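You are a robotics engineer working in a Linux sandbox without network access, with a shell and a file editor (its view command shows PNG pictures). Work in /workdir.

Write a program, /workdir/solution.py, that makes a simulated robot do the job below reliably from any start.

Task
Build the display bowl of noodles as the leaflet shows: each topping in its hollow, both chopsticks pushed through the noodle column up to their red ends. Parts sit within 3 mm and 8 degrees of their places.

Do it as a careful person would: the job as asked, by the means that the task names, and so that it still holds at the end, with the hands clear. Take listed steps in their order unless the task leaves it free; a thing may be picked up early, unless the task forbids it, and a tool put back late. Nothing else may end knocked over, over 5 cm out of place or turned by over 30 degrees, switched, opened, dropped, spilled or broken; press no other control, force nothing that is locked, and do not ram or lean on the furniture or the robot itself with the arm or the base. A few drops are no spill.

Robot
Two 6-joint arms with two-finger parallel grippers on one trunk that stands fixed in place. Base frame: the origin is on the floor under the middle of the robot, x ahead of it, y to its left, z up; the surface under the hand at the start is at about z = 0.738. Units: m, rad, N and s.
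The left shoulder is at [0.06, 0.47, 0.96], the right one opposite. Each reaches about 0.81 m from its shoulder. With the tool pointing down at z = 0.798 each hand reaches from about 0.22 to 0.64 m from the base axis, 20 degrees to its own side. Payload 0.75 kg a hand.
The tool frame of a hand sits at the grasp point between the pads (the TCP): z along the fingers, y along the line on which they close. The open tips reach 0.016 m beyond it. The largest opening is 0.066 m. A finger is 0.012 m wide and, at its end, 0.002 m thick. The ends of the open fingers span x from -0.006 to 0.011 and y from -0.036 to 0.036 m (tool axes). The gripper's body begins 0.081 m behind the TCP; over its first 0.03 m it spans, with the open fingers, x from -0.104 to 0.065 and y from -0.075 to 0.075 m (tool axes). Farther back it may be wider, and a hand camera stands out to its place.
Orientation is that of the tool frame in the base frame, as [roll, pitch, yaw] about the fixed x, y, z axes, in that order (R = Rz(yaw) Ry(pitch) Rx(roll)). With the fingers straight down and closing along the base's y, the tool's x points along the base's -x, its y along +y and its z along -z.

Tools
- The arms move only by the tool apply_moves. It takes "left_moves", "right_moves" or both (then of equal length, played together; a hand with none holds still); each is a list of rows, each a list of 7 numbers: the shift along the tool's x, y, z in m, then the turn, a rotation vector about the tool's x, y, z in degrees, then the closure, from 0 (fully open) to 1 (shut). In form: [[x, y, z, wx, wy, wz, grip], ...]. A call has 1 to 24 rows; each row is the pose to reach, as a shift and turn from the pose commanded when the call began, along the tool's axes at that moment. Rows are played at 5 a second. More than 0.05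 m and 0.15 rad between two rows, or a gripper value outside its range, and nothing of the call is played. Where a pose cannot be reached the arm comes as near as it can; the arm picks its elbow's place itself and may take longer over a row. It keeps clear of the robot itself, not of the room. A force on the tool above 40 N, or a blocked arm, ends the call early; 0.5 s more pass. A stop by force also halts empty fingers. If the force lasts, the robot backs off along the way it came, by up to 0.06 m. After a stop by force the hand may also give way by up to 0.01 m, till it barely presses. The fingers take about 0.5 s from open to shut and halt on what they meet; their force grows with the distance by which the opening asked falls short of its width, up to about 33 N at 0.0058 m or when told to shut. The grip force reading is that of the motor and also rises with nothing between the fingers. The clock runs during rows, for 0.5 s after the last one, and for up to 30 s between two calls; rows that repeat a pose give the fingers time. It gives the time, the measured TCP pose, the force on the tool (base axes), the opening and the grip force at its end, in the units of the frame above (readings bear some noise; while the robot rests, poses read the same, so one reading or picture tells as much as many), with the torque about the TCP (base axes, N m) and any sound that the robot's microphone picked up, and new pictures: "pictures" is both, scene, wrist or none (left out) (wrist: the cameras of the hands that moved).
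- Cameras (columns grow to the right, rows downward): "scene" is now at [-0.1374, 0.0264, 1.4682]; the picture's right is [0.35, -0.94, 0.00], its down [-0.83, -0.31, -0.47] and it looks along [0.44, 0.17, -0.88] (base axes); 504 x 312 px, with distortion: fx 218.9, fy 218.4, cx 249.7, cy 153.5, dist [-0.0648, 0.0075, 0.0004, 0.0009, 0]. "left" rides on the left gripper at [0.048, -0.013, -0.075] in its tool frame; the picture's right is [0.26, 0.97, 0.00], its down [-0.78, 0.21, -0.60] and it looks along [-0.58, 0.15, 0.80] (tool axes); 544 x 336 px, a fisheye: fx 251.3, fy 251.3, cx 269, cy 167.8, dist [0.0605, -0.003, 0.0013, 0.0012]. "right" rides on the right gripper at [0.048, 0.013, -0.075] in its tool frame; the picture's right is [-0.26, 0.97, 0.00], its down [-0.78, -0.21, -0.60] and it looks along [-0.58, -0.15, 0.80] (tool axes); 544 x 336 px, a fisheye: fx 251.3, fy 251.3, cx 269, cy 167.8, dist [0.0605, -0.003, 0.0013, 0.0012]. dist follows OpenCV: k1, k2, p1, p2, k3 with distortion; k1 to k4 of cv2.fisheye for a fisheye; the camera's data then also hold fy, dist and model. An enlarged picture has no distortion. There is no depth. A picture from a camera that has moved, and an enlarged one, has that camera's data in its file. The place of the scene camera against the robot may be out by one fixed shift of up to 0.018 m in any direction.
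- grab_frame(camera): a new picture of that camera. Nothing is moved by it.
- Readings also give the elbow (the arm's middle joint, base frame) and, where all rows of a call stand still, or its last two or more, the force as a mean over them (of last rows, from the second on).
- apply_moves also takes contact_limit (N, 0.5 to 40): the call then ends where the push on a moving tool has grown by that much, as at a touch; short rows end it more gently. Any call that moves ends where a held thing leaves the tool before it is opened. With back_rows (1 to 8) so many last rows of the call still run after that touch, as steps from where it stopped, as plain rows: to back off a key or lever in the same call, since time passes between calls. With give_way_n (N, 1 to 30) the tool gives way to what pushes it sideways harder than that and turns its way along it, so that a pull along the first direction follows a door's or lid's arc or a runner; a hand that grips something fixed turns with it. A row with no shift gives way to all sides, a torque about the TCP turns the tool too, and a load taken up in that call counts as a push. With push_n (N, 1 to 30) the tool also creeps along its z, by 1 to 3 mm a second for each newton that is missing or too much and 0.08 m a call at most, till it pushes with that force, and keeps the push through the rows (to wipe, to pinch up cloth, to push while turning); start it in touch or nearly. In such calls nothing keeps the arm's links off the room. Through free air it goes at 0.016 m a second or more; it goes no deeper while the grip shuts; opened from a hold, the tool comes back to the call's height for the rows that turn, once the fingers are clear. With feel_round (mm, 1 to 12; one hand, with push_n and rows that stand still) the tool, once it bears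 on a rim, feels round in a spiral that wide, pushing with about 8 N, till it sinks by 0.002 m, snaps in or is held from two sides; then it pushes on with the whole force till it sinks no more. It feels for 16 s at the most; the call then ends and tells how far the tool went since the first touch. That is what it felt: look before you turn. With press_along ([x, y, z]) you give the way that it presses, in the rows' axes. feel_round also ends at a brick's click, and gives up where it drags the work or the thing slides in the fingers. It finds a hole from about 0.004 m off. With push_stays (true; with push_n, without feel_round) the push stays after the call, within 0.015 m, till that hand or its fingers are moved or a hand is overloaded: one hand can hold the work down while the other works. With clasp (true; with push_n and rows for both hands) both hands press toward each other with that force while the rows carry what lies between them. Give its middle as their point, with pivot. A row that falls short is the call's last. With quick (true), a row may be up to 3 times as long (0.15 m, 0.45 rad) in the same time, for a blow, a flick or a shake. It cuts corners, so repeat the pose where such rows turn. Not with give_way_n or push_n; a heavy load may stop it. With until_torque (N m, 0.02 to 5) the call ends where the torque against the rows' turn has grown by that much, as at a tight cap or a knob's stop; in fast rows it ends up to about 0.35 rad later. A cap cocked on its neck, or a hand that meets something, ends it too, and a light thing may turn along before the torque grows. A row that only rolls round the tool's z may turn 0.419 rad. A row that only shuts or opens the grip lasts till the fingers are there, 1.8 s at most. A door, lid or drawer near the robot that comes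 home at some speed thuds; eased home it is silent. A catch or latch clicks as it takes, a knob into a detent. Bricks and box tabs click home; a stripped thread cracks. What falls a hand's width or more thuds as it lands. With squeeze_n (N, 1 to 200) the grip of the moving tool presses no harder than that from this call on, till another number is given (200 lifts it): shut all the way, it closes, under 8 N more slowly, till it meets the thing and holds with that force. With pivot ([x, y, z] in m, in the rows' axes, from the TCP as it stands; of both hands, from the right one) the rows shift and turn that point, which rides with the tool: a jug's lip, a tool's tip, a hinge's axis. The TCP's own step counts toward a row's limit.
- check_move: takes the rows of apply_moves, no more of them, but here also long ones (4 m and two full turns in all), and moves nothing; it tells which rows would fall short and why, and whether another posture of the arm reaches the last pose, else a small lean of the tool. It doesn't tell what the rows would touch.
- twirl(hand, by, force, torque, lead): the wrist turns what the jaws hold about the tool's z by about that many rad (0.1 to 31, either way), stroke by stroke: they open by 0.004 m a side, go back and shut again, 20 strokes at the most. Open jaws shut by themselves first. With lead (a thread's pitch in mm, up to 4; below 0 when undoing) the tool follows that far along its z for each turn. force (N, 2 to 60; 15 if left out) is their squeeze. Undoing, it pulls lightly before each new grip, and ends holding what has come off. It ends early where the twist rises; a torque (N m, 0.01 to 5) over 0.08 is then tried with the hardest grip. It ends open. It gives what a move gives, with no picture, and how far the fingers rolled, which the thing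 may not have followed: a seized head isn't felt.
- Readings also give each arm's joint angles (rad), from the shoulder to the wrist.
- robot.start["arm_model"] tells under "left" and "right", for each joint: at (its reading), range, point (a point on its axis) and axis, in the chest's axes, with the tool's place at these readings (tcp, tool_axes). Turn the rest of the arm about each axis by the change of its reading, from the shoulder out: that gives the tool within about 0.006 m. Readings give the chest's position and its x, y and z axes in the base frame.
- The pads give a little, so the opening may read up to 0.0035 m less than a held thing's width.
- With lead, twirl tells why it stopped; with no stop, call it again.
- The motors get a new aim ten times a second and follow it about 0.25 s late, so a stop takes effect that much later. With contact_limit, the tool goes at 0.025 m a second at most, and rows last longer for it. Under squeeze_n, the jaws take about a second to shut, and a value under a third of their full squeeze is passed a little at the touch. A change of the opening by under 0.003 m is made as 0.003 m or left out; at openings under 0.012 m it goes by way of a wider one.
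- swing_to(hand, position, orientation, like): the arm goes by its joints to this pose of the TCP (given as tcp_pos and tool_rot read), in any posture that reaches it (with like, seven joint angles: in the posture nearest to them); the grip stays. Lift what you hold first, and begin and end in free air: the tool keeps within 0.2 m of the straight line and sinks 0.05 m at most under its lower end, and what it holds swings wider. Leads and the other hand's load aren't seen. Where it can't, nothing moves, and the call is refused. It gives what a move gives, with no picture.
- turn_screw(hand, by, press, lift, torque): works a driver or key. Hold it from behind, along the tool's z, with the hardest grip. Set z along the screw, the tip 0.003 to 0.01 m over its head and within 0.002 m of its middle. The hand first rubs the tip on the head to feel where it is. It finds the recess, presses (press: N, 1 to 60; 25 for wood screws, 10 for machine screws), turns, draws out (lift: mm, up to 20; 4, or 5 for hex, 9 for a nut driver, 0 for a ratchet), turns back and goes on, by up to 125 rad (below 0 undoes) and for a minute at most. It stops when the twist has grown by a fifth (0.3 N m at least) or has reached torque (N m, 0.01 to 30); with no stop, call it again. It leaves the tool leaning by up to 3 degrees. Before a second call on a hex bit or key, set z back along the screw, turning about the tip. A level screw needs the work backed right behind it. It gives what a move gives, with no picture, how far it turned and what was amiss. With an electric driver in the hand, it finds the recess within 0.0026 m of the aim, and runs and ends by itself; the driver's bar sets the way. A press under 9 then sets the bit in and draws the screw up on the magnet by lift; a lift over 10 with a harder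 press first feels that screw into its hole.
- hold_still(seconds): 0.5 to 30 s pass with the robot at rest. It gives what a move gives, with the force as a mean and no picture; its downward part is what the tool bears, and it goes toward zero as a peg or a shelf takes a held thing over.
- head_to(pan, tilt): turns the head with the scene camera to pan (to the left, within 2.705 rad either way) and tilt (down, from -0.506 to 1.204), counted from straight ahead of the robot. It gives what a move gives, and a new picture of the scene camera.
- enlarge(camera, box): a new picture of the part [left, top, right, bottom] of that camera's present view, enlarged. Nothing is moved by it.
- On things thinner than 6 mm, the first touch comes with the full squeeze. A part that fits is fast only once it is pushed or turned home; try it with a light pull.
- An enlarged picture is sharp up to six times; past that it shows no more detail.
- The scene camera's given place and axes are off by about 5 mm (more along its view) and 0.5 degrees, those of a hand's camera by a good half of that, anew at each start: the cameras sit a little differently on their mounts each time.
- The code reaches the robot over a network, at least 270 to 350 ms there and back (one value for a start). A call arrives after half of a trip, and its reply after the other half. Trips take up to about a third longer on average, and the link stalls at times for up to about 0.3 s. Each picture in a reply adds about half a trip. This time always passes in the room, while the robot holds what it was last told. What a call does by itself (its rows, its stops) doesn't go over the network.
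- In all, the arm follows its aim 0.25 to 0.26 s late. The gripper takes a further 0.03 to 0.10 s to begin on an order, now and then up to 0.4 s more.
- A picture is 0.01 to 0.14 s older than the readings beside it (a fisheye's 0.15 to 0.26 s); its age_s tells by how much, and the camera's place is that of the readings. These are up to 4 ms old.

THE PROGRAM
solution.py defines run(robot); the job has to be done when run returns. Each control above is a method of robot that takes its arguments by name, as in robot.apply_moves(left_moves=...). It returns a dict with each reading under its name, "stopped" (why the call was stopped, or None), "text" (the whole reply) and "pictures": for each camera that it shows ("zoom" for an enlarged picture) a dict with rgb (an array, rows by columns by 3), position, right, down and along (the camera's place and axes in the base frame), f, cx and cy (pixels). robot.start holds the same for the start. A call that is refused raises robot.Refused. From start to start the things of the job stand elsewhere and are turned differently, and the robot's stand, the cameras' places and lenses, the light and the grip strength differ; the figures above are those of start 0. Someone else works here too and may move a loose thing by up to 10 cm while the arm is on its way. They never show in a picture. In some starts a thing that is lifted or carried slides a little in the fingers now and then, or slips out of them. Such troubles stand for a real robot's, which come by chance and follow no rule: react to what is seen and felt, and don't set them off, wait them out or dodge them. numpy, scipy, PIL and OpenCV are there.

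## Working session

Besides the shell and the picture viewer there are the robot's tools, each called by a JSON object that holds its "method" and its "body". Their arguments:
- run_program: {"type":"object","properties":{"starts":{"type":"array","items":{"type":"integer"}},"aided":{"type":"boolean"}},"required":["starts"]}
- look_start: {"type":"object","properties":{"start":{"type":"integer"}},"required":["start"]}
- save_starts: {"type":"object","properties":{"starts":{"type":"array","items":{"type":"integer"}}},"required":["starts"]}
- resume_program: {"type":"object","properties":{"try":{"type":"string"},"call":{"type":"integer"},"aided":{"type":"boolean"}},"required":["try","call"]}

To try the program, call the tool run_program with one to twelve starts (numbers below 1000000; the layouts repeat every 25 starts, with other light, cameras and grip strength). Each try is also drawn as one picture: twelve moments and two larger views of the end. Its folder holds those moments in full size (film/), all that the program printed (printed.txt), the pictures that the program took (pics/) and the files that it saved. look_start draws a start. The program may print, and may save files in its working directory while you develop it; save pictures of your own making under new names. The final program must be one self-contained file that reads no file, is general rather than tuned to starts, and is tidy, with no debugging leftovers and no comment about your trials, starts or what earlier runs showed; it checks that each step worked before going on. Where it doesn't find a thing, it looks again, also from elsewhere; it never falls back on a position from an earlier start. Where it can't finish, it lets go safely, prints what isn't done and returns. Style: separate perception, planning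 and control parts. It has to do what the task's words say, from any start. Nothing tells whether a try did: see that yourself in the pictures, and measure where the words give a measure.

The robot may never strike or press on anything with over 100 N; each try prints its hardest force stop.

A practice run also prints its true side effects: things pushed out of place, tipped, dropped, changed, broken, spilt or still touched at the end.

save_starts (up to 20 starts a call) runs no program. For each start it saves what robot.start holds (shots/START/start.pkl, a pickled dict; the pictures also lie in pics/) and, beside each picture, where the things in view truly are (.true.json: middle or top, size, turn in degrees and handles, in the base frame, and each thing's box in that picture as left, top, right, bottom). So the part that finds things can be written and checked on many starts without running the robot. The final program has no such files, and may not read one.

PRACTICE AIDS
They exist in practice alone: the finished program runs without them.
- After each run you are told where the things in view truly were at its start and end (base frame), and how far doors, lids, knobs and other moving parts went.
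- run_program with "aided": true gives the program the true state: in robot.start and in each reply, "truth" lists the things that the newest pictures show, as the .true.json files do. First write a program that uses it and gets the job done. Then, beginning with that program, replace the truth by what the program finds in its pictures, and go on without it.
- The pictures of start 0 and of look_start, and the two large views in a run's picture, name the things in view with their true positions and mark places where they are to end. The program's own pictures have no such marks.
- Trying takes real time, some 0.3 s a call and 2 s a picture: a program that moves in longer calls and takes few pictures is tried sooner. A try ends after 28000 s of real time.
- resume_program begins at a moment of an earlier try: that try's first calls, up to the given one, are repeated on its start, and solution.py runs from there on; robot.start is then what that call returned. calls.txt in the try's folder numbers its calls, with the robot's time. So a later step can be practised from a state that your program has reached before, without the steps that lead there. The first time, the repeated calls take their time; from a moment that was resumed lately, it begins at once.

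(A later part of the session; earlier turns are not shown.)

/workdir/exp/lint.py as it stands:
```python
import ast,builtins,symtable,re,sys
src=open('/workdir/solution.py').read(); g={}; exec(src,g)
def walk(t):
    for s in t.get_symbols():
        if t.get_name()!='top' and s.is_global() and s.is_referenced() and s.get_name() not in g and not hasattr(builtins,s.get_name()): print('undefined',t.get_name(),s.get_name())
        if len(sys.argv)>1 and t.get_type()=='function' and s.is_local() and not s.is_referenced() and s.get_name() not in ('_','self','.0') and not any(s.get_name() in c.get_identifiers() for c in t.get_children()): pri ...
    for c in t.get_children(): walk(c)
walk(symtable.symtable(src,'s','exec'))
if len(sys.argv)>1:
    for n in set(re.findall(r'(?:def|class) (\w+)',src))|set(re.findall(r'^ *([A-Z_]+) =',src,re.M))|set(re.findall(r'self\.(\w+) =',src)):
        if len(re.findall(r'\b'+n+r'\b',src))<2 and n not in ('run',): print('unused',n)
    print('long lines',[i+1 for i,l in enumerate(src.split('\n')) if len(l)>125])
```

View /tmp/m.png

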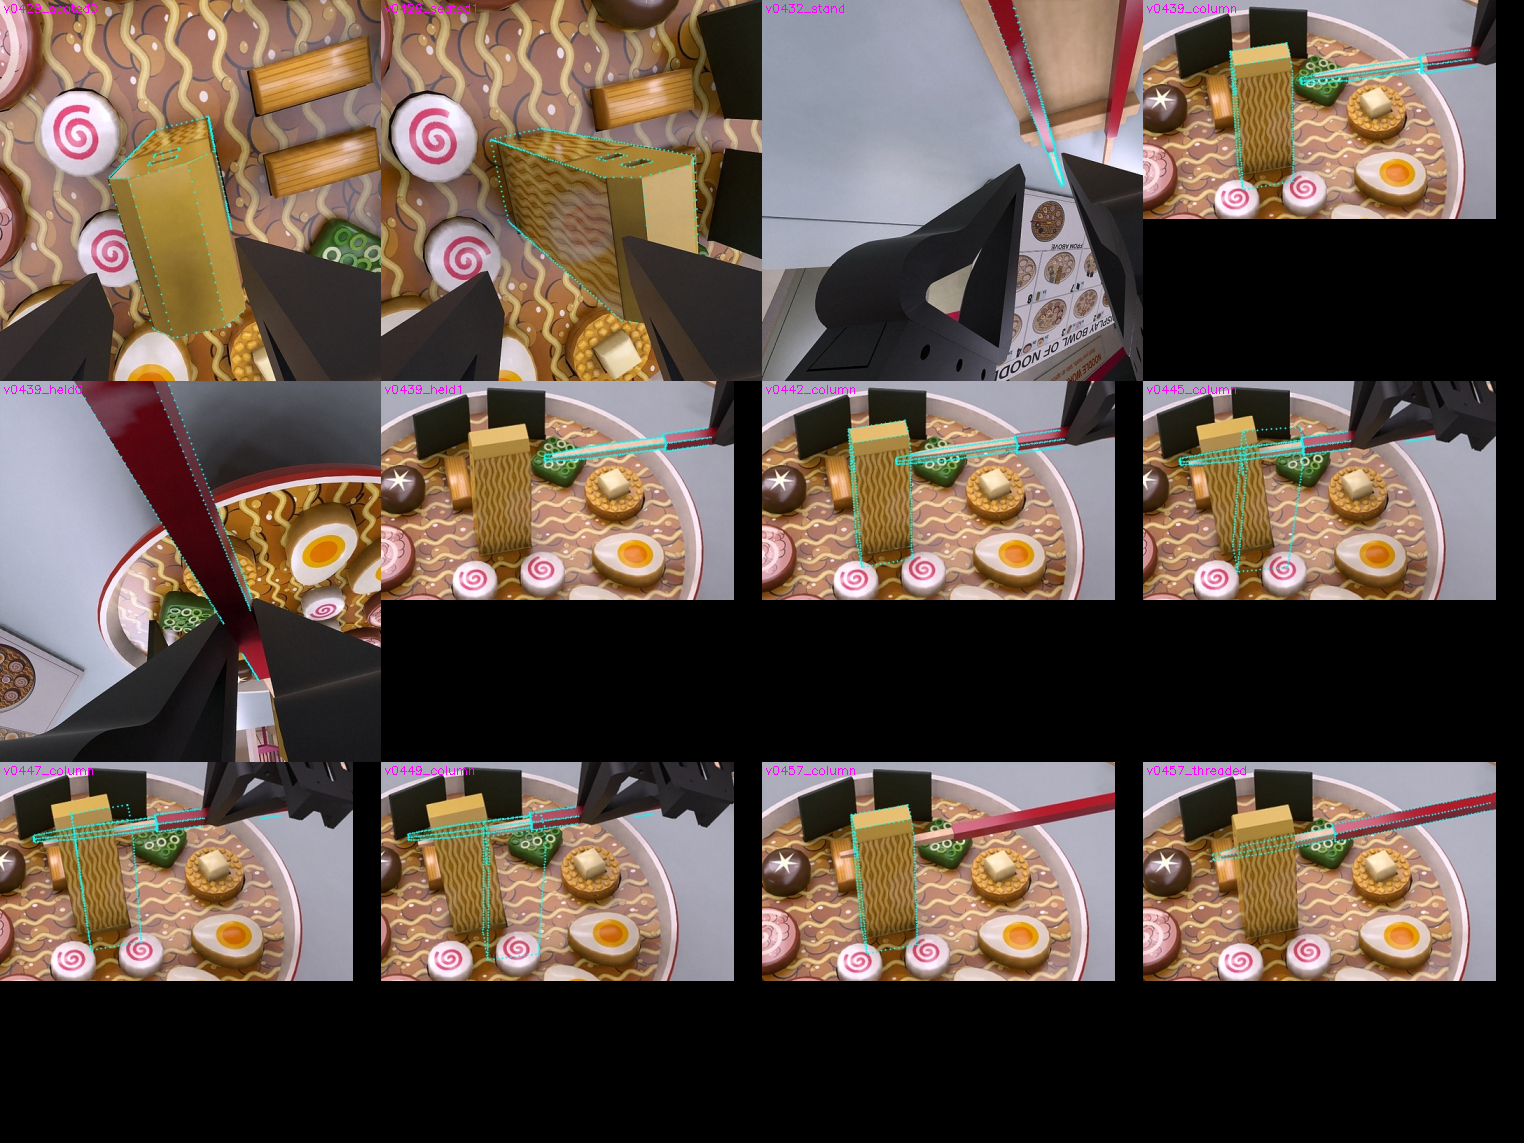

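```bash
cd /workdir && wc -l src/*.py && ls runs | tail -8 && cat build_exp.sh
```

```text
    28 src/00_head.py
   184 src/10_geometry.py
    53 src/15_shape.py
   215 src/20_kit.py
    72 src/25_kinematics.py
    22 src/26_hand.py
    69 src/27_calibration.py
    80 src/28_scene.py
   125 src/30_view.py
   137 src/32_edges.py
   153 src/34_bowl.py
   216 src/36_table.py
   232 src/38_eyes.py
   108 src/40_room.py
   154 src/42_transfers.py
    85 src/44_strokes.py
    13 src/46_entries.py
   143 src/50_arm.py
   320 src/55_hands.py
   113 src/60_job.py
  2522 total
014_start17
015_start0
015_start17
016_start0
016_start17
017_start17
018_start17
019_start17
#!/bin/sh
cd /workdir; python3 - "$1" <<'PY'
import glob,sys
fs=sorted(glob.glob('src/[0-8]*.py'))+(['exp/dev.py','exp/%s.py'%sys.argv[1]] if sys.argv[1] else glob.glob('src/9*.py'))
open('solution.py','w').write('\n\n\n'.join(open(f).read().strip('\n') for f in fs)+'\n')
PY
python3 -c "exec(open('solution.py').read())"
python3 exp/lint.py
```

```bash
cd /workdir && cat src/00_*.py src/10_*.py src/15_*.py src/20_*.py
```

```text
"""Builds the display bowl of noodles with a two-armed robot.

The file has these parts: geometry, the kit and the robot as models, perception,
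planning, control, and the job itself. All lengths are in metres and all poses are
4 x 4 matrices in the table frame: the base frame as the head camera sees it, levelled.
"""
import itertools
from contextlib import suppress
from dataclasses import dataclass, field, replace
from functools import cached_property, lru_cache

import cv2
import numpy as np
from scipy.optimize import least_squares
from scipy.spatial import ConvexHull
from scipy.spatial.transform import Rotation

MM = 0.001
DEG = np.pi / 180
UP = np.array([0.0, 0.0, 1.0])


class Trouble(Exception):
    """A step did not work out; the text says what was seen or felt."""


class Halt(Trouble):
    """The robot ended a move early."""
# ======================================================================================
# Geometry
# ======================================================================================

def pose_of(position=(0, 0, 0), rotation=None):
    pose = np.eye(4)
    pose[:3, 3] = position
    if rotation is not None:
        pose[:3, :3] = rotation
    return pose


def turn(vector):
    """The rotation matrix of a rotation vector."""
    return cv2.Rodrigues(np.asarray(vector, float))[0]


def turn_vector(rotation):
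    return Rotation.from_matrix(rotation[..., :3, :3]).as_rotvec()


def about(axis, angle):
    """Rotation matrices about the x (0), y (1) or z (2) axis, for any array of angles."""
    angle = np.asarray(angle, float)
    i, j = (axis + 1) % 3, (axis + 2) % 3
    rotation = np.zeros(angle.shape + (3, 3))
    rotation[..., axis, axis] = 1
    rotation[..., i, i] = rotation[..., j, j] = np.cos(angle)
    rotation[..., j, i] = np.sin(angle)
    rotation[..., i, j] = -np.sin(angle)
    return rotation


def flat_pose(x, y, z, yaw):
    return pose_of((x, y, z), about(2, yaw))


def yaw_of(pose):
    return np.arctan2(pose[1, 0], pose[0, 0])


def tilt_of(pose):
    return np.arccos(np.clip(pose[2, 2], -1, 1))


def wrap(angle, period=2 * np.pi):
    return (angle + period / 2) % period - period / 2


def inverse(pose):
    out = np.zeros_like(pose)
    out[..., :3, :3] = np.swapaxes(pose[..., :3, :3], -1, -2)
    out[..., :3, 3] = -np.einsum('...ij,...j->...i', out[..., :3, :3], pose[..., :3, 3])
    out[..., 3, 3] = 1
    return out


def moved(pose, points):
    return np.asarray(points) @ pose[:3, :3].T + pose[:3, 3]


def shifted(pose, shift):
    out = pose.copy()
    out[..., :3, 3] += shift
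    return out


def step_pose(step):
    """The pose of a step given as shift and rotation vector."""
    return pose_of(step[:3], turn(step[3:]))


def step_between(start, end):
    """The step from one pose to another, along the first one's axes."""
    change = inverse(start) @ end
    return np.r_[change[:3, 3], turn_vector(change)]


def apart(first, second, radius):
    """How far two poses lie apart, for points within a radius of their origin."""
    step = step_between(first, second)
    return length(step[:3]) + radius * length(step[3:])


def blend(start, end, share):
    return start @ step_pose(step_between(start, end) * share)


def length(vectors):
    return np.linalg.norm(vectors, axis=-1)


def unit(vectors):
    return vectors / np.maximum(length(vectors), 1e-12)[..., None]


def heading(angle):
    return np.stack([np.cos(angle), np.sin(angle), np.zeros_like(angle)], -1)


class Hull:
    """A convex solid with its face planes and its edges."""

    def __init__(self, corners):
        hull = ConvexHull(corners)
        self.corners = np.asarray(corners, float)[hull.vertices]
        planes = hull.equations
        same = np.abs(planes[:, None] - planes[None]).max(-1) < 1e-6
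        face = same.argmax(1)
        self.planes = planes[np.unique(face)]
        self.edges = []
        for index, (triangle, others) in enumerate(zip(hull.simplices, hull.neighbors)):
            for corner, other in enumerate(others):
                if other > index and face[other] != face[index]:
                    a, b = hull.points[np.delete(triangle, corner)]
                    self.edges.append((a, b, planes[index, :3], planes[other, :3]))
        self.middle = self.corners.mean(0)
        self.radius = length(self.corners - self.middle).max()

    def distance(self, points):
        """Signed distance to the faces; a little short of the truth off the corners."""
        return (points @ self.planes[:, :3].T + self.planes[:, 3]).max(-1)

    def hides(self, eye, points, margin=0.0):
        """Whether the solid, grown by the margin, lies between the eye and the points."""
        start = self.planes[:, :3] @ eye + self.planes[:, 3] - margin
        slope = (points - eye) @ self.planes[:, :3].T
        with np.errstate(divide='ignore', invalid='ignore'):
            cross = -start / slope
        enter = np.where(slope < 0, cross, 0).max(-1)
        leave = np.where(slope >= 0, cross, 1).min(-1)
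        return np.maximum(enter, 0) < np.minimum(leave, 1)


def box_corners(low, high):
    return np.array(list(itertools.product(*zip(low, high))), float)


def box(low, high):
    """A box between two corners given in millimetres."""
    return Hull(box_corners(low, high) * MM)


def ring(radius, sides=16, phase=0.0):
    return radius * heading(np.arange(sides) * 2 * np.pi / sides + phase)[:, :2]


def rectangle(along, across):
    return np.array([[1, 1], [-1, 1], [-1, -1], [1, -1]]) * [along / 2, across / 2]


def outward(outline):
    """The outward normals of the sides of an anticlockwise outline."""
    side = np.roll(outline, -1, 0) - outline
    return unit(np.c_[side[:, 1], -side[:, 0]])


def grown(outline, by):
    """An outline with each side moved outward."""
    after = outward(outline)
    before = np.roll(after, 1, 0)
    return outline + by * (before + after) / (1 + (before * after).sum(1))[:, None]


def inside_by(outline, points):
    """How far points lie inside an anticlockwise convex outline."""
    normals = outward(outline)
    return ((outline * normals).sum(1) - np.asarray(points)[..., :2] @ normals.T).min(-1)


def outline_around(points):
    """The anticlockwise convex outline of points as seen from above."""
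    return points[ConvexHull(points[:, :2]).vertices, :2]


def at_height(outline, z):
    return np.c_[outline, np.full(len(outline), z)]


def loft(outline, levels):
    """A solid from an outline and (height, inset) pairs, all in millimetres."""
    return Hull(np.vstack([at_height(grown(outline, -inset), z) for z, inset in levels]) * MM)




def skin(hulls, gap):
    """Points that cover the faces of solids."""
    points = []
    for hull in hulls:
        low, high = hull.corners.min(0), hull.corners.max(0)
        grid = np.array(list(itertools.product(*map(np.linspace, low, high, ((high - low) / gap).astype(int) + 2))))
        depth = hull.distance(grid)
        points += [hull.corners, grid[(depth < 1e-6) & (depth > -0.7 * gap)]]
        points += [np.linspace(a, b, int(length(b - a) / gap) + 2)[1:-1] for a, b, _, _ in hull.edges]
    return np.vstack(points)
class Shape:
    """What a thing looks like: convex solids, and lines that are drawn on it.

    Each mark is a chain of points in millimetres with the normal of the face it lies on.
    Edges inside the outline show only on solids with flat-shaded faces.
    """

    def __init__(self, solids, marks=(), flat=False):
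        self.solids = solids
        edges = [(*edge, flat and edge[2] @ edge[3] < 0.8) for solid in solids for edge in solid.edges]
        for chain, normal in marks:
            edges += [(a * MM, b * MM, normal, normal, True) for a, b in zip(chain, chain[1:])]
        self.ends = np.array([edge[:2] for edge in edges])
        self.normals = np.array([edge[2:4] for edge in edges], float)
        self.sharp = np.array([edge[4] for edge in edges])
        self.corners = np.vstack([solid.corners for solid in solids] or [self.ends[:, 0]])
        self.middle = (self.corners.min(0) + self.corners.max(0)) / 2
        self.radius = length(self.corners - self.middle).max()

    @cached_property
    def filling(self):
        """Some points that are spread through the solids."""
        low, high = self.corners.min(0), self.corners.max(0)
        points = np.random.default_rng(0).uniform(low, high, (3000, 3))
        return points[np.min([solid.distance(points) for solid in self.solids], 0) < -1 * MM][:60]

    @cached_property
    def skin(self):
        return skin(self.solids, 12 * MM)

    def lines(self, eye):
        """The ends of the lines that face an eye."""
        facing = np.einsum('efk,ek->ef', self.normals, eye - self.ends[:, 0]) > 0
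        return self.ends[np.where(self.sharp, facing.any(1), facing[:, 0] != facing[:, 1])]


def loop(outline, z):
    """A closed mark on a level face."""
    return at_height(np.vstack([outline, outline[:1]]), z), UP


# ======================================================================================
# The kit as a model (sizes in millimetres; each part's origin is the middle of its foot)
# ======================================================================================

def sixteen_sides(radius):
    return ring(radius, 16, np.pi / 16)


def egg_outline(half_length, half_width):
    angle = np.arange(20) * np.pi / 10
    return np.c_[half_length * np.cos(angle), half_width * np.sin(angle) * (1 - 0.2 * np.cos(angle))]


def cut_square(side, cut):
    quarter = np.array([[side / 2, side / 2 - cut], [side / 2 - cut, side / 2]])
    return np.vstack([quarter @ about(2, k * np.pi / 2)[:2, :2].T for k in range(4)])


def bevelled(outline, height, bevel, inset):
    return loft(outline, [(0, 0), (height - bevel, 0), (height, inset)])


def spiral(radius, pitch, width, z, until):
    angle = np.arange(-50, until, 12) * DEG
    middle = radius - pitch * angle / (2 * np.pi)
    return [(at_height((middle + side)[:, None] * heading(angle)[:, :2], z), UP) for side in (width / 2, -width / 2)]


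def square_rod(sections):
    """A rod along x from (x, side) pairs."""
    return Hull(np.vstack([np.c_[np.full(4, x), rectangle(side, side)] for x, side in sections]) * MM)


@dataclass(eq=False)
class Kind:
    """A kind of part.

    turns: in how many equal turns about z it fills its place. looks: in how many it
    looks the same. grips: the directions across which it can be held. grip_at: where
    along x and z the fingertips take it. rest: its origin's height over the table.
    """
    name: str
    count: int
    outline: np.ndarray
    shape: Shape
    turns: int
    looks: int
    grips: tuple
    grip_at: tuple = (0.0, 8.5 * MM)
    rest: float = 0.0

    @property
    def height(self):
        return self.shape.corners[:, 2].max()

    @property
    def radius(self):
        return length(self.outline).max() * MM

    @property
    def stands_free(self):
        """Whether it is a part that can be put down anywhere on the table."""
        return bool(self.grips) and not self.rest

    @property
    def hover(self):
        """How far above their grip the fingertips are clear of the part."""
        return max(40 * MM, self.height - self.grip_at[1] + 20 * MM)


def topping(name, count, outline, top, marks, turns, looks, grips, **more):
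    return Kind(name, count, outline, Shape([bevelled(outline, *top)], marks), turns, looks, grips, **more)


ALL_FLATS = tuple(np.arange(8) * np.pi / 8)
SQUARE_FLATS = (0.0, np.pi / 2)
ACROSS = (np.pi / 2,)
HOLE_HEIGHTS = (101.2, 116.1)
PALE_RINGS = ((-3.2, 10.8), (3.7, 3.7), (-10.9, -3.6), (10.7, -2.5), (-3.8, -10.6))

FISH = topping('fish cake', 2, sixteen_sides(15), (15.6, 1.1, 1.1), spiral(8.89, 4.49, 2.25, 15.6, 480),
               16, 1, ALL_FLATS)
BAMBOO = topping('bamboo shoot', 2, rectangle(40, 15), (16.6, 2.0, 1.5), [loop(rectangle(37.7, 7.7), 16.6)], 2, 2, SQUARE_FLATS)
EGG = topping('egg half', 2, egg_outline(25, 18), (17.6, 1.0, 0.9),
              [loop(egg_outline(23.9, 16.75), 17.6)] + [loop(ring(r, 32) - [4.47, 0], 17.6) for r in (11.73, 7.65)],
              1, 1, SQUARE_FLATS, grip_at=(-3.9 * MM, 9.0 * MM))
PORK = topping('pork slice', 3, sixteen_sides(25), (15.6, 1.1, 1.1),
               [loop(ring(22.37, 48), 15.6)] + spiral(19.29, 9.7, 3.0, 15.6, 560), 16, 1, ALL_FLATS)
ONION = topping('spring onion', 1, cut_square(32, 3.6), (14.6, 2.4, 1.6),
                [loop(ring(r, 12) + at, 14.7) for at in PALE_RINGS for r in (3.55, 1.9)], 4, 1, SQUARE_FLATS)
BUTTER = topping('butter cube', 1, rectangle(16, 16), (15.6, 1.6, 1.5), [], 4, 4, SQUARE_FLATS,
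                 grip_at=(0.0, 9.5 * MM))
CORN = Kind('sweetcorn', 1, sixteen_sides(21), Shape(
    [loft(sixteen_sides(21), [(0, 0), (14.55, 0)])],
    [loop(sixteen_sides(21), 14.55), loop(rectangle(17.66, 17.66), 14.55)]), 4, 4, ALL_FLATS)
MUSHROOM = Kind('mushroom', 1, sixteen_sides(18), Shape(
    [loft(sixteen_sides(18), [(0, 0), (13.5, 0), (17.1, 2.1), (20, 6)])],
    [loop(ring(1, 12) * np.tile([11.36, 2.77], 6)[:, None], 20)]), 16, 2, ALL_FLATS)
SEAWEED = Kind('seaweed sheet', 2, rectangle(42, 4), Shape(
    [bevelled(rectangle(42, 4), 68, 1.5, 0.85)], flat=True), 2, 2, ACROSS, (0.0, 34 * MM), 4 * MM)
COLUMN = Kind('noodle column', 1, rectangle(36, 24), Shape(
    [Hull(np.vstack([at_height(rectangle(36, across), z) for z, across in ((0, 23.2), (123.2, 23.2), (131, 12.1))]) * MM)],
    [(np.c_[np.full(5, 18 * end), loop(rectangle(6.3, 6.3) + [0, z], 0)[0][:, :2]], np.array([end, 0.0, 0.0]))
     for end in (1, -1) for z in HOLE_HEIGHTS], flat=True), 2, 2, SQUARE_FLATS, (0.0, 66 * MM))
CHOPSTICK = Kind('chopstick', 2, rectangle(200, 8) + [20, 0], Shape(
    [square_rod([(0, 8), (120, 8)]), square_rod([(0, 5.5), (-50, 5.5), (-80, 3)])], flat=True),
    1, 1, ACROSS, (40 * MM, -1.5 * MM), 22 * MM)


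def leaflet_shape():
    """A board that leans back, with a bowl printed in each of its panels."""
    lean = about(1, 32 * DEG)
    bowls = [(103, 47, 50, 38), (-100, 43, 35, 35), (52, 126, 36, 28), (-50, 128, 38, 30), (-145, 129, 39, 31)]
    bowls += [(y, 219, 40, 31) for y in (156, 54, -49, -153)]
    chains = [ring(1, 24) * [wide, high] + [y, z] for y, z, wide, high in bowls] + [rectangle(425, 303) + [0, 151]]
    marks = [(np.roll(loop(chain, 0)[0], 1, 1) @ lean.T, -lean[:, 0]) for chain in chains]
    board = box_corners((1, -212, 0), (5, 212, 303)) @ lean.T
    return Shape([Hull(np.vstack([board, board * [1, 1, 0]]) * MM)], marks)


def fixture(name, along, across, shape, looks):
    return Kind(name, 1, rectangle(along, across), shape, looks, looks, ())


RACK = fixture('seaweed rack', 150, 40, Shape([box((-75, -20, 0), (75, 20, 16.5))], flat=True), 2)
REST = fixture('chopstick rest', 145, 90, Shape(
    [box((-72, -45, 0), (73, 45, 4)), box((-47, -45, 4), (-37, 45, 18)), box((63, -45, 4), (73, 45, 18))], flat=True), 1)
LEAFLET = fixture('leaflet', 10, 425, leaflet_shape(), 1)

TOPPINGS = (FISH, BAMBOO, EGG, PORK, CORN, ONION, MUSHROOM, BUTTER)
KINDS = TOPPINGS + (SEAWEED, COLUMN, CHOPSTICK)

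HOLDERS = {RACK: (SEAWEED, [flat_pose(x * MM, 0, SEAWEED.rest, 0) for x in (-40, 40)]),
           REST: (CHOPSTICK, [flat_pose(-57 * MM, y * MM, CHOPSTICK.rest, 0) for y in (-25, 25)])}

BOWL_RADIUS = 135 * MM
NOODLE_RADIUS = 119 * MM
RIM_HEIGHT = 13.7 * MM
SURFACE_HEIGHT = 71.3 * MM


@dataclass(eq=False)
class Seat:
    """A place for a part in the bowl, or in the part that is its host.

    The mouth is the part's pose as it enters, and the way is where it comes from.
    The bowl's origin is the middle of the noodles' surface.
    """
    kind: Kind
    mouth: np.ndarray
    depth: float
    play: float
    host: object = None
    way: np.ndarray = field(default_factory=UP.copy)

    @property
    def home(self):
        return self.mouth @ pose_of(-self.depth * self.way)

    @property
    def rocking(self):
        """How far the part can lean in its place."""
        return 0.6 * DEG if self.kind in TOPPINGS else 2.4 * self.play * MM / self.depth

    @property
    def lead(self):
        """The point of the part that enters first."""
        return self.way * (self.kind.shape.corners @ self.way).min()

    def holds(self, pose):
        """Whether a part at a pose about its home is all the way in."""
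        return length(pose[:2, 3]) < (self.play + 1.2) * MM and pose[2, 3] < 1.4 * MM and tilt_of(pose) < self.rocking + 3 * DEG

    @property
    def outline(self):
        return moved(self.mouth, at_height(grown(self.kind.outline, self.play), 0) * MM)[:, :2] / MM


def hollow(kind, x, y, yaw, depth=5.0, play=0.5):
    return Seat(kind, flat_pose(x * MM, y * MM, 0, yaw * DEG), depth * MM, play)


HOLLOWS = [
    hollow(FISH, -26.15, -28.27, 6.2, play=0.6), hollow(FISH, 20.0, -30.3, 6.2, play=0.6),
    hollow(BAMBOO, -22.1, 58.2, 90), hollow(BAMBOO, 8.0, 58.2, 90),
    hollow(EGG, 49.45, -70.97, 124.9), hollow(EGG, 80.55, -31.15, 159.1),
    hollow(PORK, -87.15, 5.96, 176.0, play=0.93), hollow(PORK, -67.0, -56.22, -140.0, play=0.93),
    hollow(PORK, -9.35, -86.94, -96.1, play=0.93),
    hollow(CORN, 85.55, 25.91, 16.85, play=0.84), hollow(ONION, 52.3, 62.3, 50),
    hollow(MUSHROOM, -65.4, 61.02, 5.3, play=0.7),
    hollow(SEAWEED, 27.6, 96.6, -16.1, depth=19.3), hollow(SEAWEED, -27.6, 96.6, 16.1, depth=19.3),
    hollow(COLUMN, -0.05, 7.9, 0, depth=19.3, play=0.65)]
CORN_HOLLOW, SOCKET = (next(each for each in HOLLOWS if each.kind is kind) for kind in (CORN, COLUMN))
SEATS = HOLLOWS + [Seat(BUTTER, pose_of(UP * CORN.height), 5 * MM, 0.8, CORN_HOLLOW)] + [
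    Seat(CHOPSTICK, pose_of(np.array([98, 0, z]) * MM), 80 * MM, 0.5, SOCKET, np.array([1.0, 0, 0])) for z in HOLE_HEIGHTS]
BOWL = Shape([], [loop(each.outline, 0) for each in HOLLOWS])
RIM = Shape([], [loop(ring(radius, 48), z) for radius, z in ((135, 13.7), (120, 0))])
BOWL_PROFILE = np.array([(66, 0), (98, 20), (120, 46), (131, 71.3)])


def bowl_solids():
    """The bowl up to the noodles' surface, and its rim in pieces."""
    foot, top = -SURFACE_HEIGHT / MM, RIM_HEIGHT / MM
    solids = [Hull(np.vstack([at_height(ring(radius, 32), foot + z) for radius, z in BOWL_PROFILE]) * MM)]
    wall = [ring(radius, 24) for radius in (121, 132, 128, 136)]
    for k in range(24):
        solids.append(Hull(np.vstack([at_height(each[[k - 1, k]], z) for each, z in zip(wall, (0, 0, top, top))]) * MM))
    return solids


BOWL_SOLIDS = bowl_solids()

STEPS = ((FISH, BAMBOO), (EGG, PORK), (CORN, ONION, MUSHROOM), (BUTTER,), (SEAWEED,), (COLUMN,), (CHOPSTICK,))
```

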